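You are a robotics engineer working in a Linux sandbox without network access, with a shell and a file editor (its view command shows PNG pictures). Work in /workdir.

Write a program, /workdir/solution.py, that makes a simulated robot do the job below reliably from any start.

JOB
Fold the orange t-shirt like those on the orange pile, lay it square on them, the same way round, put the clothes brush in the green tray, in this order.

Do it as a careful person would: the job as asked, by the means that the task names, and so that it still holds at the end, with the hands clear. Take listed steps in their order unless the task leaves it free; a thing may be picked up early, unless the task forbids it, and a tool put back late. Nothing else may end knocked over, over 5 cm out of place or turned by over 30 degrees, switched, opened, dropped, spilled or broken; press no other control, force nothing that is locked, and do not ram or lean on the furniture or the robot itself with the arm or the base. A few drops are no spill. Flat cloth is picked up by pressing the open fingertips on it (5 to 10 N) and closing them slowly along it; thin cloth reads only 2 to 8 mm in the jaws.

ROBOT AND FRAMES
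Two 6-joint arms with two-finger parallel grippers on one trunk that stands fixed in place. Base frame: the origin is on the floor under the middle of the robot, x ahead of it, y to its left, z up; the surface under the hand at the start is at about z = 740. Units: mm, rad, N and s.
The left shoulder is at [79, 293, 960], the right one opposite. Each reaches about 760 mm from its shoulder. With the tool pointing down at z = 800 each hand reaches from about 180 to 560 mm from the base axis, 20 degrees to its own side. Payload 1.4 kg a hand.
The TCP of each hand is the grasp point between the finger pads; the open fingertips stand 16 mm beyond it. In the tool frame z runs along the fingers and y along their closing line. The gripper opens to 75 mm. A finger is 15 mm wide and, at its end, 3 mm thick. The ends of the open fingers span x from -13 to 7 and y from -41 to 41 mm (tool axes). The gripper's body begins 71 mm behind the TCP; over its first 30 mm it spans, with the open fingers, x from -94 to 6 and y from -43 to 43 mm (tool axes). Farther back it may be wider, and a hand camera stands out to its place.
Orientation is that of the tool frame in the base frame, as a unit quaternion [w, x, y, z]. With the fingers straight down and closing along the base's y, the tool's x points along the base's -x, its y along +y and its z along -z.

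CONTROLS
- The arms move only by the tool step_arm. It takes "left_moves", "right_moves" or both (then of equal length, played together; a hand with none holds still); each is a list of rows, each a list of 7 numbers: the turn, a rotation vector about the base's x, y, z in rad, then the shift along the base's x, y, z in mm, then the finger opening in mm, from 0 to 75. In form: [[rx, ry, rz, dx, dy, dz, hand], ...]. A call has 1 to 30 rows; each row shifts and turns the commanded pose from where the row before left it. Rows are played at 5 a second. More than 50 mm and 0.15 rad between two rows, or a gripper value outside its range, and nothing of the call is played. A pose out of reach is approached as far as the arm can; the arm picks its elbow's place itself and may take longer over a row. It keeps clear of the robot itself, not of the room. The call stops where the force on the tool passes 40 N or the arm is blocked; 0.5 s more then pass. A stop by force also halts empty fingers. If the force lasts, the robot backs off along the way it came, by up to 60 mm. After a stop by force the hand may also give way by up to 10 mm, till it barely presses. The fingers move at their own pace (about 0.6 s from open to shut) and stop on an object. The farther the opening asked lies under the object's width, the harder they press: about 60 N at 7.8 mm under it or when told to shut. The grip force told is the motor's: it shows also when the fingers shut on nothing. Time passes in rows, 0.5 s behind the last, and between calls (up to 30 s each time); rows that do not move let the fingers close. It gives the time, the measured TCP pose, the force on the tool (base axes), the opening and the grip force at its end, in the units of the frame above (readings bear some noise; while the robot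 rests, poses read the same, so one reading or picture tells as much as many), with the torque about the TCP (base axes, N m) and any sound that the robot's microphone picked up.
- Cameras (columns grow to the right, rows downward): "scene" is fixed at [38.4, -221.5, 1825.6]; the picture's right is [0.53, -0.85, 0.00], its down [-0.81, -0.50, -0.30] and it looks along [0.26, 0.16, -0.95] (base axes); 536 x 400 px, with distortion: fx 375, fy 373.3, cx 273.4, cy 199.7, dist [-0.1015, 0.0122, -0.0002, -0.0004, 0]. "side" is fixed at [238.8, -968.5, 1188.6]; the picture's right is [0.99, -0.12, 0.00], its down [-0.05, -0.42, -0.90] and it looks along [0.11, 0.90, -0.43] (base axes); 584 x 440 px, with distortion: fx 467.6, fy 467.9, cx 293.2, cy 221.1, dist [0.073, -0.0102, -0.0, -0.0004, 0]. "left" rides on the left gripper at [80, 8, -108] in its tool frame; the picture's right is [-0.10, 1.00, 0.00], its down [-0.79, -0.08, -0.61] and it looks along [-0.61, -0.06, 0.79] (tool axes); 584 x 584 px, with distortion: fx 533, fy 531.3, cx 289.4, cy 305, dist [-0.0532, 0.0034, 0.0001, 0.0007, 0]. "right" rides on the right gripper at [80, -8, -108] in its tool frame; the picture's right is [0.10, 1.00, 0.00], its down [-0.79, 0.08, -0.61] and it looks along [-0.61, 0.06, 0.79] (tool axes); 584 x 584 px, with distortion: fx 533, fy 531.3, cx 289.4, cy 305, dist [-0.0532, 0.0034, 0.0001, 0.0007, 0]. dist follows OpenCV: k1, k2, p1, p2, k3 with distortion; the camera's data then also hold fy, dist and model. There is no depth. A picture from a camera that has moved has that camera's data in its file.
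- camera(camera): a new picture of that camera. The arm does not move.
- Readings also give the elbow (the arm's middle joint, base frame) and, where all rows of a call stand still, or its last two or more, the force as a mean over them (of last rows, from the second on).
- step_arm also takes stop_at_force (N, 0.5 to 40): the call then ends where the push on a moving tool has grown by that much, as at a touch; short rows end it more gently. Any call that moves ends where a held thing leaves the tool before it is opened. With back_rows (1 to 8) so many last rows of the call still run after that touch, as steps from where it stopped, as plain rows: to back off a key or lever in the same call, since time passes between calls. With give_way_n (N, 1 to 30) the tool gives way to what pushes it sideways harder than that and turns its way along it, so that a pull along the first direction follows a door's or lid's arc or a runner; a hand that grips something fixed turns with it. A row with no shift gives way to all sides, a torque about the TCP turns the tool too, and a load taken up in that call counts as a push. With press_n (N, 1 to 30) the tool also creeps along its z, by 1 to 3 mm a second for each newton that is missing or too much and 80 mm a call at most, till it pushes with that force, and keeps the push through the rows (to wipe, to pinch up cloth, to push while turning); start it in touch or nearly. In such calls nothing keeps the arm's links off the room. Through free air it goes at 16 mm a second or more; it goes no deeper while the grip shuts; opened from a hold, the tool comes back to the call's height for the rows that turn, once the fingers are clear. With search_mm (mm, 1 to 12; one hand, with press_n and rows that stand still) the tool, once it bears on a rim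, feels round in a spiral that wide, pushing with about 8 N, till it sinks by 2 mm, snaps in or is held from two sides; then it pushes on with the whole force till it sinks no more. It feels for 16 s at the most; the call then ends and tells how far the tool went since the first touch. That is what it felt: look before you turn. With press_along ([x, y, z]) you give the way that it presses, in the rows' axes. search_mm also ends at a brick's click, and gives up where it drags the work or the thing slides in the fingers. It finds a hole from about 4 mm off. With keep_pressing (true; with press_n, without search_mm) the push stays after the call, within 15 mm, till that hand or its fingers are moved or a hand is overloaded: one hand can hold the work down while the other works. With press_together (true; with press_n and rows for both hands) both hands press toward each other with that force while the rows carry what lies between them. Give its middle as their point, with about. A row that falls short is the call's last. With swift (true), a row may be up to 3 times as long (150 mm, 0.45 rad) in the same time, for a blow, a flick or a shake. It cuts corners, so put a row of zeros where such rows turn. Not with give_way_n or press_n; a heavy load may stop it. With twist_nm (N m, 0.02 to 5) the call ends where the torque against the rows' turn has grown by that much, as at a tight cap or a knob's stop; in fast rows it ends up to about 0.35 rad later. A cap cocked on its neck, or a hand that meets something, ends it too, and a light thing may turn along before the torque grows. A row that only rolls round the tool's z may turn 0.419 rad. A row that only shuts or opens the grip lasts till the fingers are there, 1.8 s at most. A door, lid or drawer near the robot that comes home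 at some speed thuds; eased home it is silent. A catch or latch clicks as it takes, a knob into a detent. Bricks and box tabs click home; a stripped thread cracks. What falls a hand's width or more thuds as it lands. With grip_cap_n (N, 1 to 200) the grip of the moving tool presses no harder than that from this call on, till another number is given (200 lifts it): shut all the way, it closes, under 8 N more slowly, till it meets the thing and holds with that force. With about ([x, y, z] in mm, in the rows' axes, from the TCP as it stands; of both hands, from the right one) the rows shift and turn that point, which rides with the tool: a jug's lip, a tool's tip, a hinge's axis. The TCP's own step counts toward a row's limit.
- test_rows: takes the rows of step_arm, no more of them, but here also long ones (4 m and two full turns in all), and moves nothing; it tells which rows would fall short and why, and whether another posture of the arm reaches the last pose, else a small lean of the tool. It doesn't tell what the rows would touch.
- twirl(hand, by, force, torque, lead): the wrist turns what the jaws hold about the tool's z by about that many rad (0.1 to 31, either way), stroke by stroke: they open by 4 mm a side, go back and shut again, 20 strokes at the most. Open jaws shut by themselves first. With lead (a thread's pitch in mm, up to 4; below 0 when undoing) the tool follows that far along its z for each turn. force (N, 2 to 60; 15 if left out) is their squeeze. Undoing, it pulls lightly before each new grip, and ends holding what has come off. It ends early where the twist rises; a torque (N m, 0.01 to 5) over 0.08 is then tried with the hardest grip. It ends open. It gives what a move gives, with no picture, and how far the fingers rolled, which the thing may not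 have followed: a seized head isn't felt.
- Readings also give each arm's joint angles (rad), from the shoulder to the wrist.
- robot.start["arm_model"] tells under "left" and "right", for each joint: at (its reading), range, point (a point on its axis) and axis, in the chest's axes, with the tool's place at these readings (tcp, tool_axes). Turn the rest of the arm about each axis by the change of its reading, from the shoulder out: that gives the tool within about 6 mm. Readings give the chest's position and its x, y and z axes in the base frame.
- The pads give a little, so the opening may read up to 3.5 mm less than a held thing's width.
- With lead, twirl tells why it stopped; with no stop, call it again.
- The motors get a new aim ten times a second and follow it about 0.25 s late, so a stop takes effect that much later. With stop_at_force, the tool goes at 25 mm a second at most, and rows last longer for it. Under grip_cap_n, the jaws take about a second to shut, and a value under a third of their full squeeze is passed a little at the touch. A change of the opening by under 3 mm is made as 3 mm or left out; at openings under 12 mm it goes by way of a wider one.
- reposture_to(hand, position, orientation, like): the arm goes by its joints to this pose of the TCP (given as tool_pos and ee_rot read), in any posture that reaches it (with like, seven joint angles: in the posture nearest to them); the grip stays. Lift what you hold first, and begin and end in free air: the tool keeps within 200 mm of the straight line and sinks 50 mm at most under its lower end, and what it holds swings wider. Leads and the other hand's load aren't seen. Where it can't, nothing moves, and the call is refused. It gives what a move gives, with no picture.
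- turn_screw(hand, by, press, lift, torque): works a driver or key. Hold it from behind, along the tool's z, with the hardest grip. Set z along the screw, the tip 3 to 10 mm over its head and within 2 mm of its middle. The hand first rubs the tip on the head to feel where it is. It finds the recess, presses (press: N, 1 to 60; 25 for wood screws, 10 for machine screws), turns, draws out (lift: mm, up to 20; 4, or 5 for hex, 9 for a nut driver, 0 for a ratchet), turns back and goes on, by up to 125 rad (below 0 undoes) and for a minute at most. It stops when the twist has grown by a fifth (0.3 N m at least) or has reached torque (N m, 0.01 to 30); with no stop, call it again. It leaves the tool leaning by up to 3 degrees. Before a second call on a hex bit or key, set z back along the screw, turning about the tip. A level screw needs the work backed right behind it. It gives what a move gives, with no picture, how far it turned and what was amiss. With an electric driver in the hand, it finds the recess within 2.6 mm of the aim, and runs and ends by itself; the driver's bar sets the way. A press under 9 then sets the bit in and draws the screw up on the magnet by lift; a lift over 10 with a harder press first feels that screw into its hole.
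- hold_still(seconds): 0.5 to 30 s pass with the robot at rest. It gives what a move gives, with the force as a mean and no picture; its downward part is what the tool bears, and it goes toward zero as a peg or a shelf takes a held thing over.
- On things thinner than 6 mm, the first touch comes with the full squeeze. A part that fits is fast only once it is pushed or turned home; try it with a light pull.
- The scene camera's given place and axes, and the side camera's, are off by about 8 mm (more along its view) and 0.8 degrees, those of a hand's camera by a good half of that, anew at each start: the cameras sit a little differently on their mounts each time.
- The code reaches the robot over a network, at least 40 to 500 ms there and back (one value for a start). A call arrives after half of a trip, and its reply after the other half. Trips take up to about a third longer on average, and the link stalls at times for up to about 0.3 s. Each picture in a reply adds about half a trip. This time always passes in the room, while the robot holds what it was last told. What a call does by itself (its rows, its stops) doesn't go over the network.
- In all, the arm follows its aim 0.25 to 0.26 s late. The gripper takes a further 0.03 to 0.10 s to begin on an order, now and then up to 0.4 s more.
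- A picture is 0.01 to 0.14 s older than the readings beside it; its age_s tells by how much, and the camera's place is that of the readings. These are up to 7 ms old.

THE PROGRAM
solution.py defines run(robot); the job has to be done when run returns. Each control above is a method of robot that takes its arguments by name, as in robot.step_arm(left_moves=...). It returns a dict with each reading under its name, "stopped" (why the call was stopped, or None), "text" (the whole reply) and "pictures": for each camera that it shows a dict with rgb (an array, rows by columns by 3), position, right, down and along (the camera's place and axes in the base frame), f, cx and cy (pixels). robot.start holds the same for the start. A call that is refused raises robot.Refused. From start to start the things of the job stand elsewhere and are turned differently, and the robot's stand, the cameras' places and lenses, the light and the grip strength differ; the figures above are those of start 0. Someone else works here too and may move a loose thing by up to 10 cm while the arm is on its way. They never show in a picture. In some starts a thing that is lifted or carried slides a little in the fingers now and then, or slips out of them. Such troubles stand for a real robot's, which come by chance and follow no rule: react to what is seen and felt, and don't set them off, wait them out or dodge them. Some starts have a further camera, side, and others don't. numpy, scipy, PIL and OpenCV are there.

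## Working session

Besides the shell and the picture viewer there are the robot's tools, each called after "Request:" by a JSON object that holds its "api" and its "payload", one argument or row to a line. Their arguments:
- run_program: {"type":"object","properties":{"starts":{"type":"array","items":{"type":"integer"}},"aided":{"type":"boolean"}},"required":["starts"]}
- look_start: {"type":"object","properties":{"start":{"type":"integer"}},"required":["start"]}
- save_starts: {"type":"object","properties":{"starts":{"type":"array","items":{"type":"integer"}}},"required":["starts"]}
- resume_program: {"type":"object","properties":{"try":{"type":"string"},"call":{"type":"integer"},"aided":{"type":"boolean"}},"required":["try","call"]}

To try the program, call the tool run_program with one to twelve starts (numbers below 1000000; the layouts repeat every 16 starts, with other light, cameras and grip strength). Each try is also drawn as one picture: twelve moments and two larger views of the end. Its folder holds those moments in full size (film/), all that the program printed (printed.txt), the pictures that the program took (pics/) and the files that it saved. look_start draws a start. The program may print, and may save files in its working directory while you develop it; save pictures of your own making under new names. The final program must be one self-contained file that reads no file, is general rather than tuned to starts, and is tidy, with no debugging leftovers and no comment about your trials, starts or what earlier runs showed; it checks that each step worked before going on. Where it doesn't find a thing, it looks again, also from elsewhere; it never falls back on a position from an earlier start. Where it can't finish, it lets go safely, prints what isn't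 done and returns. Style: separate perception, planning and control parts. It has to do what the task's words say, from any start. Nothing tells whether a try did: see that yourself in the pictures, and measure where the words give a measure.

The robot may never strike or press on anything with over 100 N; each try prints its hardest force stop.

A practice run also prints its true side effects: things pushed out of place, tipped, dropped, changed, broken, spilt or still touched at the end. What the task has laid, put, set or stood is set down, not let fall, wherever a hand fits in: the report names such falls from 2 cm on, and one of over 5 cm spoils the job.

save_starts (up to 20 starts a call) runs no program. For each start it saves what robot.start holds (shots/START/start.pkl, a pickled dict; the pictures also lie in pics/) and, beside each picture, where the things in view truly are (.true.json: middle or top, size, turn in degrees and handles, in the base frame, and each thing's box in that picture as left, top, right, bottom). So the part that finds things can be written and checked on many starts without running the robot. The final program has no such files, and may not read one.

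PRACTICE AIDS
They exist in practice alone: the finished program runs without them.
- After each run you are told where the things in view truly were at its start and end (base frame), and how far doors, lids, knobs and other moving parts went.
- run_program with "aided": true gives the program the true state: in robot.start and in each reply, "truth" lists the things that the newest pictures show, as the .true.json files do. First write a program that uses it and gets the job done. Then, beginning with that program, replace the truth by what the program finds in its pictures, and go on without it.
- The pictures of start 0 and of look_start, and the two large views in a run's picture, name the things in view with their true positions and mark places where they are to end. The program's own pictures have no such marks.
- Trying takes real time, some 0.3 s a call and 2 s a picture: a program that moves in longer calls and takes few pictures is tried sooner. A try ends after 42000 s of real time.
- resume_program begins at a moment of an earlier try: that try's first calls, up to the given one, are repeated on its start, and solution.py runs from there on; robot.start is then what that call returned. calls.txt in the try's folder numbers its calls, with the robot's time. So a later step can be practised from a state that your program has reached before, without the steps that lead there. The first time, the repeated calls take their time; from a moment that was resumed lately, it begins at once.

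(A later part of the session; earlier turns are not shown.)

```bash
cd /workdir && cat src/1_perception.py
```

```text
# ---------------------------------------------------------------------------- perception

WORKSPACE = Patch(520.0, 0.0, 0.0, 720.0, 1500.0)
FIRST_LOOK = Patch(480.0, 0.0, 0.0, 450.0, 700.0)
SEAM_STEP = 1.5
PACKET = 14.0       # thickness of a folded shirt at its collar
BRUSH_HEIGHT = 28.0
TRAY_FLOOR = TABLE + 4.0
TRAY_RIM = TABLE + 14.0
TIP_CORNERS = np.array([[7.0, -39.0, FINGERTIP], [7.0, 39.0, FINGERTIP]])


class View:
    """A picture with its camera; shift corrects the camera's given place."""

    def __init__(self, picture, shift=0.0):
        self.rgb = np.asarray(picture["rgb"], np.float32)
        self.position = np.array(picture["position"], float) + shift
        self.axes = np.array([picture["right"], picture["down"], picture["along"]], float)
        self.focal = np.array([picture["f"], picture.get("fy", picture["f"])], float)
        self.middle = np.array([picture["cx"], picture["cy"]], float)
        self.distortion = picture.get("dist", [0.0] * 5)

    def project(self, points):
        x, y, depth = np.moveaxis((points - self.position) @ self.axes.T, -1, 0)
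        x, y = np.clip([x, y] / np.maximum(depth, 1e-3), -1.3, 1.3)
        k1, k2, p1, p2, k3 = self.distortion
        r2 = x * x + y * y
        gain = 1 + r2 * (k1 + r2 * (k2 + r2 * k3))
        u = x * gain + 2 * p1 * x * y + p2 * (r2 + 2 * x * x)
        v = y * gain + 2 * p2 * x * y + p1 * (r2 + 2 * y * y)
        return np.stack([u, v], -1) * self.focal + self.middle


class Plan:
    """What a view shows of a patch, as if seen from straight above, with the white set neutral."""

    def __init__(self, view, patch, step):
        self.step = step
        along, across = np.meshgrid(*[np.arange(-round(size / 2 / step), round(size / 2 / step) + 1) * step
                                      for size in (patch.length, patch.width)], indexing="ij")
        self.points = patch.centre + along[..., None] * patch.along + across[..., None] * patch.across
        pixels = view.project(self.points).astype(np.float32)
        self.seen = ((pixels >= 0) & (pixels <= np.array(view.rgb.shape[1::-1]) - 1)).all(-1)
        rgb = cv2.remap(cv2.GaussianBlur(view.rgb, (0, 0), 0.6), pixels[..., 0], pixels[..., 1], cv2.INTER_LINEAR)
        floor = rgb.min(-1) * self.seen
        white = np.median(rgb[floor >= np.percentile(floor, 88)], axis=0)
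        self.red, self.green, self.blue = np.moveaxis(rgb / np.maximum(white, 1.0), -1, 0) * self.seen
        self.warmth = (self.red - self.blue) / np.maximum(self.red, 0.05)
        self.hue = (self.green - self.blue) / np.maximum(self.red - self.blue, 0.01)

    def orange(self):
        mask = (self.warmth > 0.33) & (self.hue < 0.43) & (self.red > 0.3)
        return ndimage.binary_fill_holes(ndimage.binary_closing(mask))

    def wooden(self):
        return (self.warmth > 0.28) & (self.hue > 0.42) & (self.hue < 0.8) & (self.red > 0.42)

    def greenish(self):
        return (self.green - np.maximum(self.red, self.blue) > 0.18 * self.green) & (self.green > 0.2)

    def paleness(self):
        return np.clip(self.blue / np.maximum(self.red, 0.05), 0, 1).astype(np.float32)

    def depth(self, mask):
        return cv2.distanceTransform(mask.astype(np.uint8), cv2.DIST_L2, cv2.DIST_MASK_PRECISE) * self.step

    def blobs(self, mask, least_area):
        """The connected parts of a mask, the largest first."""
        labels, _ = ndimage.label(mask)
        areas = np.bincount(labels.ravel())[1:] * self.step ** 2
        return [labels == i + 1 for i in np.argsort(-areas) if areas[i] >= least_area]


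def around(patch, margin, **changes):
    return replace(patch, length=patch.length + 2 * margin, width=patch.width + 2 * margin, **changes)


def enclosing(points):
    """The smallest rectangle round some points of a level plane."""
    (x, y), (first, second), angle = cv2.minAreaRect(points[:, :2].astype(np.float32))
    heading = wrap(rad(angle + (90 if second > first else 0)), math.pi)
    return Patch(x, y, heading, max(first, second), min(first, second), points[0, 2])


def edges(points, patch, stations):
    """The right and the left edge of a shape at some stations along a patch."""
    along, across = patch.local(points).T
    slices = [across[abs(along - station) < 4] for station in stations]
    return np.array([(part.min(), part.max()) if len(part) else (np.nan, np.nan) for part in slices]).T


def straight_line(stations, values):
    """Slope and offset of a line through the values, unmoved by a few strays."""
    known = np.isfinite(values)
    if known.sum() < len(values) / 2:
        return 0.0, 0.0
    return least_squares(lambda line: np.polyval(line, stations[known]) - values[known], [0.0, 0.0],
                         loss="soft_l1", f_scale=1.5).x


def square_up(points, patch):
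    """Lay a patch on a shape's middle line, from end to end, as wide as its hem half."""
    for _ in range(3):
        low, high = np.percentile(patch.local(points)[:, 0], [0.2, 99.9])
        patch = patch.moved(along=(low + high) / 2, length=high - low)
        stations = np.linspace(-0.45, 0.38, 40) * patch.length
        right, left = edges(points, patch, stations)
        slope, offset = straight_line(stations, (left + right) / 2)
        patch = patch.moved(across=offset, turn=math.atan(slope), width=np.nanmedian((left - right)[stations < 0]))
    return patch


def align_to_side(points, patch):
    """Lay a flat shirt's patch on a shirt of which only the hem and the left side are unfolded."""
    stations = np.linspace(-0.45, 0.0, 25) * patch.length
    for _ in range(3):
        slope, offset = straight_line(stations, edges(points, patch, stations)[1])
        patch = patch.moved(across=offset - patch.width / 2, turn=math.atan(slope))
    return patch.moved(along=np.percentile(patch.local(points)[:, 0], 0.2) + patch.length / 2)


def mirror_axis(plan, mask):
    """The heading of a flat shirt: along its axis of symmetry, toward the wider end."""
    points = plan.points[mask][::7, :2]
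    centre = points.mean(0)
    hull = set(map(tuple, np.round(points / 12).astype(int)))

    def match(angle):
        normal = direction(angle + math.pi / 2)[:2]
        mirrored = points - 2 * np.outer((points - centre) @ normal, normal)
        return sum(cell in hull for cell in map(tuple, np.round(mirrored / 12).astype(int)))

    patch = Patch(*centre, max(np.radians(np.arange(0, 180, 3)), key=match), 0.0, 0.0)
    along, across = patch.local(points).T
    return patch if np.average(along, weights=across ** 4) > 0 else patch.moved(turn=-math.pi)


def find_garments(view):
    """The flat shirt and, roughly, the orange pile."""
    plan = Plan(view, WORKSPACE, 2.5)
    orange = plan.orange()
    cores = plan.blobs(plan.depth(orange) > 60, 400)
    if len(cores) < 2:
        return None
    pile = around(enclosing(plan.points[cores[1]]), 60)
    rest = next(blob for blob in plan.blobs(orange & ~pile.holds(plan.points, 6), 400) if blob[cores[0]].any())
    return square_up(plan.points[rest], mirror_axis(plan, rest)), pile


def garment_points(view, guess, pile):
    """The points of the garment that lies about where guess is."""
    plan = Plan(view, around(guess, 230), 2.0)
    blobs = plan.blobs(plan.orange() & ~pile.holds(plan.points, 14), 20000)
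    return plan.points[blobs[0]] if blobs else None


def find_print(view, patch):
    """The middle of the boldest part of the print on a garment, or the garment's if it is hidden."""
    plan = Plan(view, around(patch, 60), 2.0)
    inside = (plan.depth(plan.orange()) > 25) & patch.holds(plan.points)
    if not inside.any():
        return patch.centre
    pale = (plan.paleness() - np.median(plan.paleness()[inside])) * inside
    boldness = cv2.GaussianBlur(pale, (0, 0), 18 / plan.step)
    return plan.points.reshape(-1, 3)[boldness.argmax()]


def find_pile(view, guess):
    """The top of the pile that lies about where guess is; its print lies toward the folded end."""
    plan = Plan(view, around(guess, 160), 1.5)
    orange = plan.orange()
    depth = plan.depth(orange)
    cores = [core for core in plan.blobs(depth > 60, 400) if enclosing(plan.points[core]).length < 150]
    if not cores:
        return None
    core = min(cores, key=lambda blob: np.linalg.norm(plan.points[blob].mean(0) - guess.centre))
    top = orange & around(enclosing(plan.points[core]), 64).holds(plan.points)
    points = plan.points[top]
    inside = top & (depth > 12)
    ink = np.maximum(plan.paleness()[inside] - np.median(plan.paleness()[inside]) - 0.12, 0)
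    if ink.sum() == 0:
        return None
    middle = np.average(plan.points[inside], axis=0, weights=ink)
    pile = enclosing(points)
    collarward = plan.points[inside].mean(0) - middle
    pile = max((pile.moved(turn=k * math.pi / 2) for k in range(4)), key=lambda patch: patch.along @ collarward)
    for _ in range(2):
        stations = np.linspace(-0.3, 0.2, 20) * pile.length
        slopes = [straight_line(stations, edge)[0] for edge in edges(points, pile, stations)]
        pile = pile.moved(turn=math.atan(np.mean(slopes)))
    low, high = np.percentile(pile.local(points), [0.3, 99.7], axis=0)
    flank = (pile.local(view.position) - pile.local(middle)) * (pile.z - TABLE - 12) / (view.position[2] - pile.z)
    low, high = low - np.minimum(flank, 0), high - np.maximum(flank, 0)
    pile = pile.moved(along=(low[0] + high[0]) / 2, across=pile.local(middle)[1], length=high[0] - low[0],
                      width=high[1] - low[1])
    return replace(pile, heading=wrap(pile.heading))


def seams(view, patch):
    """The fine shading of the orange cloth in a patch, in steps of SEAM_STEP."""
    plan = Plan(view, patch, SEAM_STEP)
    cloth = (plan.warmth > 0.33) & (plan.hue < 0.43) & (plan.red > 0.2)
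    cloth = ndimage.binary_erosion(cloth, iterations=2).astype(np.float32)
    shade = np.log(np.maximum(plan.red, 0.05)).astype(np.float32)
    fine, coarse = (cv2.GaussianBlur(shade * cloth, (0, 0), blur) / (cv2.GaussianBlur(cloth, (0, 0), blur) + 1e-4)
                    for blur in (1.0, 4.0))
    return np.clip(fine - coarse, -0.08, 0.08) * cloth


def collar_offset(bare, covered, pile):
    """How far the collar of a shirt laid on the pile lies from that of the pile's top (along, across)."""
    reach = 36
    search = around(pile.moved(along=pile.length / 2 - 38, length=42.0, width=108.0), reach * SEAM_STEP)
    collar = seams(bare, search)[reach:-reach, reach:-reach]
    laid = seams(covered, replace(search, z=pile.z + PACKET))[:-reach // 2]
    best = (0.4, None)
    for degrees in range(-15, 16, 5):
        turn = cv2.getRotationMatrix2D(((collar.shape[1] - 1) / 2, 0.8 * collar.shape[0]), degrees, 1.0)
        scores = cv2.matchTemplate(laid, cv2.warpAffine(collar, turn, collar.shape[::-1]), cv2.TM_CCOEFF_NORMED)
        if scores.max() > best[0]:
            best = (scores.max(), (np.array(np.unravel_index(scores.argmax(), scores.shape)) - reach) * SEAM_STEP)
    return best[1]


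def lit_edges(view, pile):
    """The right and the left edge of the cloth on the pile's far half, without the shaded flanks."""
    plan = Plan(view, around(pile, 70), 1.5)
    orange = plan.orange()
    lit = orange & (plan.red > 0.8 * np.percentile(plan.red[orange & pile.holds(plan.points)], 55))
    lit = ndimage.binary_closing(ndimage.binary_opening(lit, iterations=2), iterations=4)
    blobs = plan.blobs(lit & pile.moved(along=45.0, length=50.0, width=400.0).holds(plan.points), 3000)
    return np.percentile(pile.local(plan.points[blobs[0]])[:, 1], [0, 100]) if blobs else None


def lay_errors(bare, covered, pile):
    """How far a laid shirt is off: its collar along and across the pile, and its lower half across it."""
    collar = collar_offset(bare, covered, pile)
    if collar is None:
        return np.zeros(3)
    below, laid = lit_edges(bare, pile), lit_edges(covered, replace(pile, z=pile.z + PACKET - 4))
    if below is None or laid is None:
        return np.array([*collar, 0.0])
    outward = np.array([-1, 1])
    beyond_collar_half = (laid - below) * outward - np.maximum(collar[1] * outward, 0)
    return np.array([*collar, np.maximum(beyond_collar_half - 3, 0) @ outward])


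def overhang(view, pile):
    """How far the cloth on the pile reaches out beyond it."""
    plan = Plan(view, around(pile, 160), 2.5)
    blobs = plan.blobs(ndimage.binary_opening(plan.orange(), iterations=2), 20000)
    return pile.distance(plan.points[blobs[0]]).max() if blobs else None


def find_box(plan, mask, lengths, widths, least_share):
    """The largest rectangle of about the given size, on a light ground, that a part of a mask fills enough."""
    light = np.maximum(plan.red, plan.green) > 0.45
    for blob in plan.blobs(ndimage.binary_opening(ndimage.binary_closing(mask, iterations=2), iterations=2), 900):
        box = enclosing(plan.points[blob])
        filled = blob.sum() * plan.step ** 2 > least_share * box.length * box.width
        sized = lengths[0] < box.length < lengths[1] and widths[0] < box.width < widths[1]
        if filled and sized and light[box.holds(plan.points, 50) & ~blob].mean() > 0.55:
            return box
    return None


def find_brush(view, region):
    plan = Plan(view, region, 2.0)
    return find_box(plan, plan.wooden(), (85, 150), (8, 62), 0.6)


def find_tray(view, region):
    plan = Plan(view, region, 2.0)
    return find_box(plan, plan.greenish(), (135, 230), (60, 125), 0.25)


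def tray_offset(view, tray):
    """How far left of its expected place the sides of the tray are seen."""
    plan = Plan(view, around(tray, 40, z=TRAY_RIM), 1.5)
    right, left = edges(plan.points[plan.greenish()], tray, np.linspace(-0.4, 0.4, 17) * tray.length)
    whole = abs(left - right - tray.width) < 12
    return np.median((left + right)[whole]) / 2 if whole.sum() >= 3 else 0.0


def has_moved(before, now, region, colour):
    """Whether a colour shows where it did not before; what the arms hide counts for nothing."""
    earlier, later = Plan(before, region, 2.5), Plan(now, region, 2.5)
    return bool(later.blobs(colour(later) & (earlier.depth(~colour(earlier)) > 6), 300))


def mount_error(picture, tcp, axes):
    """How far a hand camera sits from its given place (tool axes), told by the open fingertips."""
    view = View(picture)
    corners = tcp + TIP_CORNERS @ axes.T
    red = cv2.GaussianBlur(view.rgb[..., 0], (0, 0), 1.0)
    tips = []
    for column, row in np.round(view.project(corners)).astype(int):
        window = red[row - 60:row + 110, column - 70:column + 70]
        dark, light = np.percentile(window, [3, 75])
        labels, _ = ndimage.label(window < dark + 0.4 * (light - dark))
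        rows, columns = np.nonzero(labels == np.bincount(labels[-1], minlength=2)[1:].argmax() + 1)
        if len(rows) < 500 or rows.min() == 0:
            return None
        tips.append([column - 70 + columns[rows <= rows.min() + 4].mean(), row - 60 + rows.min()])
    found = least_squares(lambda error: (view.project(corners - axes @ error) - tips).ravel(), np.zeros(3))
    return found.x if np.linalg.norm(found.x) < 18 and abs(found.fun).max() < 8 else None


def scene_error(scene, close, spot, level):
    """What must be added to the scene camera's places, told by a print that a hand camera sees
    at the touched spot; level is that spot's true height."""
    near = Plan(close, Patch(*spot[:2], 0.0, 100.0, 100.0, spot[2]), 0.5)
    clear = ndimage.binary_erosion(near.red > 0.55 * np.percentile(near.red[near.seen], 70), iterations=6)
    clear = clear.astype(np.float32)
    pale = cv2.GaussianBlur(near.paleness() * clear, (0, 0), 5) / (cv2.GaussianBlur(clear, (0, 0), 5) + 1e-6)
    pale, clear = pale[::2, ::2], clear[::2, ::2]
    far = Plan(scene, Patch(*spot[:2], 0.0, 200.0, 200.0, level), 1.0).paleness()
    best = (0.6, None)
    for degrees in range(-8, 9, 2):
        turn = cv2.getRotationMatrix2D((50, 50), degrees, 1.0)
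        scores = cv2.matchTemplate(far, cv2.warpAffine(pale, turn, pale.shape), cv2.TM_CCOEFF_NORMED,
                                   mask=cv2.warpAffine(clear, turn, pale.shape, flags=cv2.INTER_NEAREST))
        scores = np.nan_to_num(scores, posinf=0, neginf=0)
        if scores.max() > best[0]:
            best = (scores.max(), np.array([*(50 - np.array(np.unravel_index(scores.argmax(), scores.shape))), 0.0]))
    return best[1]
```

```bash
cd /workdir && cat src/2_planning.py src/3_control.py
```

```text
# ---------------------------------------------------------------------------- planning

FINGERS_DOWN = np.diag([-1.0, 1.0, -1.0])
HAND_BALLS = np.array([[80, 0, -108], [-82, 31, -83], [-82, -31, -83], [-6, 31, -83], [-6, -31, -83],
                       [-44, 0, -135], [-44, 0, -175]], float)
HAND_RADII = np.array([35, 15, 15, 15, 15, 38, 42], float)
DECK_CORNER = np.array([155.0, 460.0, 870.0])   # of the platform that carries the arms
CRUISE = TABLE + 125.0
REST_RADIUS = 205.0
MOST_ROLL = rad(67)
PARK_BEARINGS = {"left": (10, 35, -15, -45), "right": (10, 35, 60, 80, -15, -45)}   # degrees outward; a wall is left

# How dearly yaw, lean and roll are given up where a pose is out of reach.
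ANY_ATTITUDE = (1.0, 0.3, 0.5)
LEVEL_JAWS = (1.0, 0.3, 3.0)
STEADY_LEAN = (0.4, 1.0, 0.6)

HOLD_SPAN = 50.0        # from the strip's middle line to each hand
TAUT_SPAN = 54.0
HOLD_LEAN = rad(34)
HANG_LEAN = rad(38)
LAY_ROLL = rad(18)
LAY_START = (50.0, 8.0)     # beyond the pile's far edge, and left of its middle
LAY_END = (22.0, 5.0)       # inside its near edge, and left of its middle
LAY_HEIGHT = 26.0
SLIDE_STRETCH = 0.05
SLIDE_LAG = rad(6)
STIFF_REACH = 460.0     # farther out, an arm gives way when it presses
NEAREST_SLIDE = DECK_CORNER[0] + 140.0      # nearer, a hand has to lean back and its wrist meets the other arm


@dataclass(frozen=True)
class SideFold:
    line: dict          # left of the shirt's middle line at each hand, as a share of its width
    lifts: dict         # how high each hand lifts that line
    swing: float        # how far inward it is carried
    overrun: float      # how far past its place it is laid back, which pulls the flap straight
    most_left: float    # the share of the shirt's width that may show afterwards


SIDE_FOLDS = (SideFold({"left": -0.2, "right": -0.215}, {"left": 180.0, "right": 180.0}, 150.0, 40.0, 0.92),
              SideFold({"left": 0.255, "right": 0.29}, {"left": 150.0, "right": 160.0}, 150.0, 15.0, 0.78))


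@dataclass(frozen=True)
class Hold:
    """Where fingertips press on a garment to slide it; a yaw of None is left to the arm."""
    along: float
    across: float
    yaw: float = None
    roll: float = 0.0


@dataclass(frozen=True, eq=False)
class Pose:
    """The fingertips' place; yaw turns the hand, lean tips the fingers forward, roll to the left."""
    tip: np.ndarray
    yaw: float
    lean: float = 0.0
    roll: float = 0.0

    @property
    def attitude(self):
        return np.array([self.yaw, self.lean, self.roll])

    @cached_property
    def axes(self):
        (cy, cl, cr), (sy, sl, sr) = np.cos(self.attitude), np.sin(self.attitude)
        return (np.array([[cy, -sy, 0], [sy, cy, 0], [0, 0, 1]]) @ np.array([[1, 0, 0], [0, cr, -sr], [0, sr, cr]])
                @ np.array([[cl, 0, -sl], [0, 1, 0], [sl, 0, cl]]) @ FINGERS_DOWN)

    @property
    def tcp(self):
        return self.tip - FINGERTIP * self.axes[:, 2]

    @property
    def balls(self):
        return self.tcp + HAND_BALLS @ self.axes.T

    def shifted(self, by):
        return replace(self, tip=self.tip + by)

    def toward(self, other, share):
        return pose_of(self.tip + (other.tip - self.tip) * share,
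                       Rotation.from_rotvec(self.turn_to(other) * share).as_matrix() @ self.axes)

    def turn_to(self, other):
        return Rotation.from_matrix(other.axes @ self.axes.T).as_rotvec()


def pose_of(tip, axes, near_yaw=0.0):
    yaw, roll, back = Rotation.from_matrix(axes @ FINGERS_DOWN).as_euler("ZXY")
    return Pose(tip, near_yaw + wrap(yaw - near_yaw), -back, roll)


class Arm:
    """The geometry of one arm, taken from the robot's arm model."""

    def __init__(self, model, chest):
        points, axes = np.array(model["point"]) + chest, np.array(model["axis"])
        tcp, tool = np.array(model["tcp"]) + chest, np.array(model["tool_axes"])
        wrist = points[5] + axes[5] * ((points[6] - points[5]) @ axes[5])
        self.base = np.array([*points[0, :2], points[1, 2]])
        self.offset, self.upper, self.fore, self.link = np.linalg.norm(
            np.diff([self.base, points[1], points[3], points[4], wrist], axis=0), axis=1)
        self.wrist = tool @ (wrist - tcp)
        joints = [1, 3, 4, 5, 6]
        limits = np.array(model["range"])[joints]
        self.play = (limits[:, 1] - limits[:, 0]) / 2 - 0.04
        self.middle = limits.mean(1) - np.array(model["at"])[joints] + self.solve(tcp, tool.T)[0]
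        self.middle[3:] = 0.0

    def solve(self, tcp, axes):
        """The angles from the shoulder out, the reach to spare, and the joints' places."""
        wrist = tcp + axes @ self.wrist
        bearing = self.bearing(wrist)
        out, sideways = direction(bearing), direction(bearing + math.pi / 2)
        fingers = axes[:, 2]
        lean = math.atan2(fingers @ out, -fingers[2])
        shoulder = self.base + self.offset * out
        forearm_end = wrist - self.link * (math.sin(lean) * out - math.cos(lean) * UP)
        ahead, height = (forearm_end - shoulder) @ out, forearm_end[2] - shoulder[2]
        span, slope = math.hypot(ahead, height), math.atan2(height, ahead)
        upper = slope + corner_angle(self.upper, span, self.fore)
        fore = slope - corner_angle(self.fore, span, self.upper)
        back = -(math.cos(lean) * out + math.sin(lean) * UP)
        angles = np.array([math.pi / 2 - upper, upper - fore, fore + math.pi / 2 - lean,
                           math.asin(max(-1.0, min(1.0, fingers @ sideways))),
                           math.atan2(-axes[:, 1] @ back, axes[:, 0] @ back)])
        elbow = shoulder + self.upper * (math.cos(upper) * out + math.sin(upper) * UP)
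        return angles, self.upper + self.fore - span, np.array([shoulder, elbow, forearm_end, wrist, tcp])

    def bearing(self, point):
        return math.atan2(point[1] - self.base[1], point[0] - self.base[0])

    def reach(self, point):
        return math.dist(point[:2], self.base[:2])

    def margins(self, pose, other=None):
        """The room left, in about mm, to the arm's limits, the table, the robot and the other hand."""
        angles, spare, _ = self.solve(pose.tcp, pose.axes)
        balls = pose.balls
        off_deck = abs(balls) - DECK_CORNER
        rooms = [[spare - 6, 200 * (MOST_ROLL - abs(pose.roll))], 200 * (self.play - abs(angles - self.middle)),
                 balls[:, 2] - HAND_RADII - TABLE + 4,
                 np.linalg.norm((balls - self.base)[:, :2], axis=1) - HAND_RADII - 55,
                 np.linalg.norm(np.maximum(off_deck, 0), axis=1) + np.minimum(off_deck.max(1), 0) - HAND_RADII - 20]
        if other is not None:
            rooms.append((cdist(balls, other.balls) - HAND_RADII).min(1) - HAND_RADII - 6)
        return np.concatenate(rooms)

    def misfits(self, attitude, wish, weights, other):
        lacking = np.maximum(0, 8 - self.margins(Pose(wish.tip, *attitude), other))
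        return np.concatenate([weights * (attitude - wish.attitude), 0.2 * lacking])

    def fit(self, wish, weights=ANY_ATTITUDE, other=None):
        """The pose at the wished place whose attitude is the nearest one that the arm can take."""
        if not self.misfits(wish.attitude, wish, weights, other).any():
            return wish
        bearing = self.bearing(wish.tip)
        guesses = ([np.clip(wish.yaw, bearing - 1.8, bearing + 1.8), wish.lean, wish.roll],
                   [np.clip(wish.yaw, bearing - 0.8, bearing + 0.8), 0.7, 0.0])
        fits = [least_squares(self.misfits, guess, args=(wish, weights, other), max_nfev=30) for guess in guesses]
        return Pose(wish.tip, *min(fits, key=lambda found: found.cost).x)

    def strain(self, wish, weights=ANY_ATTITUDE):
        """How far a wished pose lies from one that the arm can take."""
        return np.linalg.norm(self.misfits(self.fit(wish, weights).attitude, wish, weights, None))


def corner_angle(first, second, opposite):
    return math.acos(max(-1.0, min(1.0, (first ** 2 + second ** 2 - opposite ** 2) / (2 * first * second))))


def fitted(arms, stage, weights=ANY_ATTITUDE):
    """A stage (a pose for each hand that moves) brought within reach, the hands clear of each other."""
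    poses, other = {}, None
    for side, wish in stage.items():
        other = poses[side] = arms[side].fit(wish, weights, other)
    return poses


def shifted(stage, by):
    return {side: pose.shifted(by) for side, pose in stage.items()}


def in_steps(stages, speed):
    """The stages with enough between them that no step is longer than speed."""
    steps = stages[:1]
    for start, goal in zip(stages, stages[1:]):
        count = math.ceil(max(max(np.linalg.norm(goal[side].tip - start[side].tip) / speed,
                                  np.linalg.norm(start[side].turn_to(goal[side])) / 0.12, 1) for side in goal))
        steps += [{side: start[side].toward(goal[side], (i + 1) / count) for side in goal} for i in range(count)]
    return steps


def plan_route(arms, start, goal):
    """Up, across above all things on the table and clear of the shoulders, and down."""
    def waypoint(side, share):
        first, last = start[side], goal[side]
        tip = first.tip + (last.tip - first.tip) * share
        out = (tip - arms[side].base) * [1, 1, 0]
        return Pose(tip + UP * max(0, CRUISE - tip[2]) + out * max(0, REST_RADIUS / np.linalg.norm(out) - 1),
                    *(first.attitude + (last.attitude - first.attitude) * share))

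    stages = [{side: waypoint(side, share) for side in goal} for share in np.linspace(0, 1, 7)]
    return [fitted(arms, stage) for stage in stages + [goal]]


def rest_pose(arms, side, outward=10.0, radius=REST_RADIUS):
    arm, bearing = arms[side], SIGN[side] * rad(outward)
    return arm.fit(Pose(arm.base + radius * direction(bearing), bearing, rad(5)))


def plan_parks(arms, eye, patches):
    """Places to rest the arms, those first that hide the least of some patches from a camera."""
    def hidden(side, pose):
        joints = arms[side].solve(pose.tcp, pose.axes)[2]
        points = np.concatenate([*(np.linspace(a, b, 6) for a, b in zip(joints, joints[1:])), pose.balls])
        scale = (eye[2] - TABLE) / (eye[2] - points[:, 2])
        shadow = eye + (points - eye) * scale[:, None]
        return sum((np.maximum(0, 60 * scale - patch.distance(shadow)) ** 2).sum() for patch in patches)

    ranked = {side: sorted((rest_pose(arms, side, outward) for outward in PARK_BEARINGS[side]),
                           key=partial(hidden, side)) for side in SIDES}
    elbow_aside = (rest_pose(arms, "left", 35), rest_pose(arms, "right", -70, 400.0))
    return [dict(zip(SIDES, poses)) for poses in (*zip(*ranked.values()), elbow_aside)]


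def plan_slide(arms, start, goal, holds):
    """Stages for fingertips that press on a garment, draw it taut and slide it from start to goal.

    It goes to the right only late, when its end has swung past the pile.
    """
    shares, bulge = np.linspace(0, 1, 9), max(10.0, 0.4 * (start.y - goal.y))
    patches = [start.toward(goal, share) for share in shares]
    patches = [replace(patch, y=patch.y + bulge * 6.75 * share * (1 - share) ** 2)
               for patch, share in zip(patches, shares)]
    halfway = patches[len(patches) // 2]
    stretches = 1 + SLIDE_STRETCH * np.minimum(1, 0.4 * np.sign(shares) + shares)

    def pose(side, hold, patch, stretch):
        easiest = arms[side].bearing(halfway.at(hold.along, hold.across)) - halfway.heading
        yaw, weights = (easiest, ANY_ATTITUDE) if hold.yaw is None else (hold.yaw, LEVEL_JAWS)
        wish = Pose(patch.at(hold.along * stretch, hold.across), patch.heading + yaw, rad(10), hold.roll)
        return arms[side].fit(wish, weights)

    return [{side: pose(side, hold, patch, stretch) for side, hold in holds.items()}
            for patch, stretch in zip(patches, stretches)]


def shirt_holds(shirt):
    return {"left": Hold(-0.33 * shirt.length, -0.36 * shirt.width),
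            "right": Hold(0.36 * shirt.length, 0.32 * shirt.width)}


def strip_holds(strip):
    """The open left hand has a fingertip over each flap, and presses harder on the one that trails."""
    return {"left": Hold(-0.37 * strip.length, 3.0, 0.0, rad(-2)), "right": Hold(0.2 * strip.length, 0.0)}


def fold_pinches(shirt, line, width):
    """The left hand at the hem and the right one at the shoulder, the jaws closing across a fold line."""
    return {"left": Pose(shirt.at(23 - shirt.length / 2, line["left"] * width), shirt.heading),
            "right": Pose(shirt.at(shirt.length / 2 - 26, line["right"] * width), shirt.heading + math.pi)}


def crosswise_place(arms, shirt):
    """Where to fold the sides: with the near sleeve on the table, as far as the arms reach."""
    def cost(ahead):
        place = replace(shirt, x=shirt.x + ahead, y=shirt.y - 15, heading=-math.pi / 2)
        pinches = fold_pinches(place.moved(across=-SIDE_FOLDS[0].overrun), SIDE_FOLDS[1].line, shirt.width)
        return max(arms[side].strain(pose, LEVEL_JAWS) for side, pose in pinches.items()) + abs(ahead - 30) / 700, place

    return min(map(cost, range(-45, 31, 15)), key=lambda choice: choice[0])[1]


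def plan_side_fold(arms, pinches, outward, fold):
    """Stages that lift a fold line till its flap hangs, and stages that lay it back on the flap."""
    def stage(out, share, gap=0.0):
        return fitted(arms, {side: pose.shifted(outward * out + UP * (fold.lifts[side] * share + gap))
                             for side, pose in pinches.items()})

    lift = [stage(fold.swing * (math.cos(angle) - 1), math.sin(angle)) for angle in np.radians([30, 45, 60, 75, 90])]
    lay = [stage((fold.swing + fold.overrun) * share - fold.swing, 1 - share, 8 * share)
           for share in np.linspace(0, 1, 7)[1:]]
    return lift, lay


def middle_hold(line, span, lean=HOLD_LEAN, roll=0.0):
    """The hands facing each other on the strip's middle line, the jaws closing across that line."""
    return {side: Pose(line.at(0, SIGN[side] * span), line.heading - SIGN[side] * math.pi / 2, lean, SIGN[side] * roll)
            for side in SIDES}


def strip_pinches(strip):
    """The hold on a strip that lies on the table; the fingertips toward its collar press a little harder."""
    return middle_hold(replace(strip, z=CLOTH + 5), HOLD_SPAN, roll=rad(-1))


def lengthwise_place(arms, strip, pile, near_edge):
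    """Where to pick the strip up: collar away, clear of the pile, in good reach of both hands."""
    def cost(heading, y):
        x = max(strip.x - 30, max(near_edge - 10, NEAREST_SLIDE) + 0.37 * strip.length)
        place = replace(strip, x=x, y=y, heading=heading)
        likely = place.moved(turn=-SLIDE_LAG)
        hold = middle_hold(likely, HOLD_SPAN)
        strain = 2.5 * max(arms[side].strain(pose, LEVEL_JAWS) for side, pose in hold.items())
        strain += sum(max(0, arms[side].reach(pose.tip) - STIFF_REACH) ** 2 for side, pose in hold.items()) / 200 ** 2
        gap = pile.distance([*np.linspace(*likely.corners()[::2], 12), hold["right"].balls[0]]).min()
        return strain + 0.3 * abs(heading - strip.heading) + abs(y - strip.y) / 1500 + max(0, 50 - gap) / 25, place

    choices = itertools.product(np.radians([-20, -10, 0]), strip.y + np.arange(-75, 31, 15))
    return min(itertools.starmap(cost, choices), key=lambda choice: choice[0])[1]


def hanging_line(strip, pile):
    """Where the strip's middle line has to be for its ends to hang higher than the pile."""
    return replace(strip, z=pile.z + strip.length / 2 + 29)


def plan_hang(arms, strip, pile):
    """Stages that lift the strip by its middle line; the hands lean further, which keeps the flaps shut."""
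    top = hanging_line(strip, pile)
    return [fitted(arms, middle_hold(strip.toward(top, share), TAUT_SPAN, HOLD_LEAN + HANG_LEAN * share), STEADY_LEAN)
            for share in np.linspace(0, 1, 6)[1:]]


def stretch_across(arms, pile):
    """From 0 to 1, how far the left arm has to stretch across: it sags, and the collar hangs to the right."""
    return float(np.clip((arms["left"].base[1] - pile.y - 470) / 190, 0, 1))


def first_aim(arms, pile):
    return np.array([0.0, 2 + 34 * stretch_across(arms, pile), 0.0])


def plan_lay(arms, strip, pile, span, aim):
    """Stages that carry the hanging strip past the pile, that lay it back on it, and that leave it.

    aim moves the collar along and across the pile, and the lower half across it: the upper half follows
    the line through the hands, the lower one their path.
    """
    def stage(line, lean, roll, sag=0.0, spread=0.0):
        hold = middle_hold(line, span + spread, HOLD_LEAN + lean, roll)
        return fitted(arms, {**hold, "left": hold["left"].shifted(UP * (5 + sag))}, STEADY_LEAN)

    top, turn, sag = hanging_line(strip, pile), aim[1] / 210, 12 * stretch_across(arms, pile)
    farthest = pile.moved(pile.length / 2 + LAY_START[0], LAY_START[1] - 0.7 * aim[1] + 1.5 * aim[2], turn, z=top.z - 41)
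    for short in range(0, 101, 5):
        start = farthest.shifted(-short * direction(arms["left"].bearing(farthest.centre)))
        wish = middle_hold(start, span, HOLD_LEAN + HANG_LEAN, LAY_ROLL)["left"]
        if arms["left"].strain(wish, STEADY_LEAN) < 0.25 + 0.003 * short:
            break
    end = pile.moved(LAY_END[0] + aim[0] - pile.length / 2, LAY_END[1] + 0.3 * aim[1], turn, z=pile.z + LAY_HEIGHT)
    carry = [stage(top.toward(replace(start, z=top.z), share), HANG_LEAN, LAY_ROLL * share, sag * share)
             for share in np.linspace(0, 1, 10)[1:]]
    lay = [stage(start.toward(end, share), HANG_LEAN * min(1, 2.5 - 2.25 * share), LAY_ROLL, sag * (1 - share))
           for share in np.linspace(0, 1, 8)]
    leave = [stage(end.moved(along=-20 * share, z=end.z + 80 * share), 0.0, LAY_ROLL * (1 - share), spread=20 * share)
             for share in (0.3, 1.0)]
    return carry, lay, leave


def plan_transfer(arm, brush, place):
    """The poses at which a hand takes the brush across its middle and sets it down, equally tilted."""
    def cost(yaws, lean, roll):
        poses = [Pose(patch.centre * [1, 1, 0] + UP * (patch.z + 10), yaw, lean, roll)
                 for patch, yaw in zip((brush, place), yaws)]
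        lacking = sum(max(0, 12 - arm.margins(pose.shifted(UP * up)).min()) for pose in poses for up in (0, 70))
        twist = sum(abs(pose.yaw - arm.bearing(pose.tip)) for pose in poses)
        return lacking + abs(lean) + 3 * abs(roll) + 0.05 * twist, poses

    yaws = itertools.product(*[wrap(patch.heading, math.pi) + np.array([-math.pi, 0, math.pi]) for patch in (brush, place)])
    yaws = [pair for pair in yaws
            if all(abs(yaw - arm.bearing(patch.centre)) < 2.1 for yaw, patch in zip(pair, (brush, place)))]
    choices = itertools.product(yaws, np.radians(range(0, 46, 5)), np.radians([0, -12, 12]))
    return min(itertools.starmap(cost, choices), key=lambda choice: choice[0])[1]


def moved_with(pose, before, after):
    """A pose at the middle of a patch, after that has been moved."""
    return replace(pose.shifted(after.centre - before.centre), yaw=pose.yaw + wrap(after.heading - before.heading, math.pi))
# ---------------------------------------------------------------------------- control

MOST_ROWS = 30
PRESS_DOWN = {"press_along": [0, 0, -1]}
TILT_PER_DRIFT = rad(0.25)      # in a pinch the lower fingertip sticks and draws the hand its way
MOST_TILT = rad(6)


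class Rig:
    """Moves the hands through stages and keeps the latest readings."""

    def __init__(self, robot):
        self.robot = robot
        self.reading = robot.start
        chest = np.array(robot.start["chest position"], float)
        self.arms = {side: Arm(robot.start["arm_model"][side], chest) for side in SIDES}
        self.opening = dict.fromkeys(SIDES, OPEN)
        self.bias = dict.fromkeys(SIDES, np.zeros(3))       # corrects a hand's readings
        self.mount = dict.fromkeys(SIDES, np.zeros(3))      # corrects its camera's place, in tool axes
        self.tilt = dict.fromkeys(SIDES, 0.0)               # the roll at which its fingertips are truly level

    def correct(self, side, bias):
        self.arms[side].base += bias - self.bias[side]
        self.bias[side] = bias

    def pose(self, side):
        w, x, y, z = self.reading[f"{side}_ee_rot"]
        axes = Rotation.from_quat([x, y, z, w]).as_matrix()
        tip = np.array(self.reading[f"{side}_tool_pos"]) + FINGERTIP * axes[:, 2] + self.bias[side]
        return pose_of(tip, axes, self.arms[side].bearing(tip))

    def stage(self, sides=SIDES):
        return {side: self.pose(side) for side in sides}

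    def levelled(self, stage):
        stage = {side: replace(pose, roll=pose.roll + self.tilt[side]) for side, pose in stage.items()}
        return fitted(self.arms, stage, LEVEL_JAWS)

    def span(self):
        return np.linalg.norm(self.pose("left").tip - self.pose("right").tip) / 2

    def width(self, side):
        return self.reading[f"{side}_width"]

    def off(self, stage):
        return max(np.linalg.norm(self.pose(side).tip - pose.tip) for side, pose in stage.items())

    def picture(self, camera):
        return self.robot.camera(camera=camera)["pictures"][camera]

    def hand_view(self, side, find_mount=False):
        picture, pose = self.picture(side), self.pose(side)
        mount = mount_error(picture, pose.tcp - self.bias[side], pose.axes) if find_mount else None
        if mount is not None:
            self.mount[side] = mount
        return View(picture, self.bias[side] + pose.axes @ self.mount[side])

    def play(self, rows, **options):
        moves = {f"{side}_moves": np.array(rows[side], float).tolist() for side in rows}
        self.reading = self.robot.step_arm(**moves, **options)
        return self.reading["stopped"]

    def grip(self, openings, rows=2, **options):
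        self.opening.update(openings)
        return self.play({side: [[0] * 6 + [opening]] * rows for side, opening in openings.items()}, **options)

    def follow(self, stages, speed=40.0, pause=0, **options):
        """Move through the stages, going on from where a call fell short; gives the reason of a stop."""
        sides = list(stages[0])
        steps = in_steps([self.stage(sides), *stages], speed) + stages[-1:] * pause
        setbacks = 0
        while len(steps) > 1:
            part, steps = steps[:MOST_ROWS + 1], steps[min(MOST_ROWS, len(steps) - 1):]
            rows = {side: [[*a[side].turn_to(b[side]), *(b[side].tcp - a[side].tcp), self.opening[side]]
                           for a, b in zip(part, part[1:])] for side in sides}
            if self.play(rows, **options):
                return self.reading["stopped"]
            if self.off(part[-1]) > 40:
                setbacks += 1
                if setbacks > 4:
                    raise Trouble("an arm cannot go where it is needed")
                reached = min(range(len(part)), key=lambda i: self.off(part[i]))
                steps = in_steps([self.stage(sides), *part[reached + 1 + setbacks:-1], *steps], speed)
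        return None

    def move(self, stages, speed=40.0, pause=0, **options):
        stopped = self.follow(stages, speed, pause, **options)
        if stopped:
            raise Trouble(stopped)

    def travel(self, goal, openings=None, speed=42.0):
        self.opening.update(openings or {})
        self.move(plan_route(self.arms, self.stage(goal), goal), speed)

    def rise(self, sides, height=70.0):
        here = self.stage(sides)
        self.move([fitted(self.arms, shifted(here, UP * height * share)) for share in (0.35, 1.0)], 25.0)

    def lower(self, sides):
        """Go down till the hands meet something or nearly reach the table."""
        goal = {side: pose.shifted(UP * (TABLE + 12 - pose.tip[2])) for side, pose in self.stage(sides).items()}
        self.follow([fitted(self.arms, goal)], 8.0, stop_at_force=18)

    def press(self, sides, force):
        """Sink till the hands rest on something with that force."""
        for rows in (7, 3, 3, 5, 5):
            before = self.stage(sides)
            self.grip({side: self.opening[side] for side in sides}, rows, press_n=force, **PRESS_DOWN)
            if all(before[side].tip[2] - self.pose(side).tip[2] < 1.5 for side in sides):
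                return

    def unload(self, sides):
        """Go straight up a little, so that arms bent by pressing spring back."""
        self.move([shifted(self.stage(sides), UP * 26)], 13.0)

    def slide(self, stages, force):
        """Press the fingertips on cloth and draw it through the stages."""
        stages = [self.levelled(stage) for stage in stages]
        self.move([shifted(stages[0], UP * 6)])
        self.press(SIDES, force)
        sunk = {side: UP * (self.pose(side).tip[2] - stages[0][side].tip[2]) for side in SIDES}
        stages = [{side: pose.shifted(sunk[side]) for side, pose in stage.items()} for stage in stages[1:]]
        self.move(stages, 12.0, 2, press_n=force, **PRESS_DOWN)
        self.rise(SIDES)

    def smooth_out(self, sides, opening):
        """Undo a pinch: open the fingers along the cloth and leave it."""
        self.grip(dict.fromkeys(sides, opening), 6, press_n=6, **PRESS_DOWN)
        self.unload(sides)

    def pinch(self, stage, force, creep=0.0):
        """Press the open fingertips on cloth and close them along it; pressing pushes them ahead by creep."""
        self.move([shifted(stage, UP * 5)])
        opening = max(self.opening[side] for side in stage)
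        widths, start = [opening, *np.arange(opening, 0, -5), 0, 0, 0], self.stage(stage)
        self.opening.update({side: 0.0 for side in stage})
        for _ in range(4):
            rows = {}
            for side, pose in start.items():
                back = (pose.tip - self.pose(side).tip) * [1, 1, 0] - creep * direction(pose.yaw)
                rows[side] = [[0, 0, 0, *(back / 3 * (0 < i <= 3)), width] for i, width in enumerate(widths)]
            if not self.play(rows, press_n=force, **PRESS_DOWN):
                break
            widths = [width for width in widths if width < max(map(self.width, stage))] + [0]
        for side, pose in start.items():
            drift = (self.pose(side).tip - pose.tip) @ direction(pose.yaw + math.pi / 2)
            self.tilt[side] = np.clip(self.tilt[side] + TILT_PER_DRIFT * drift, -MOST_TILT, MOST_TILT)
```

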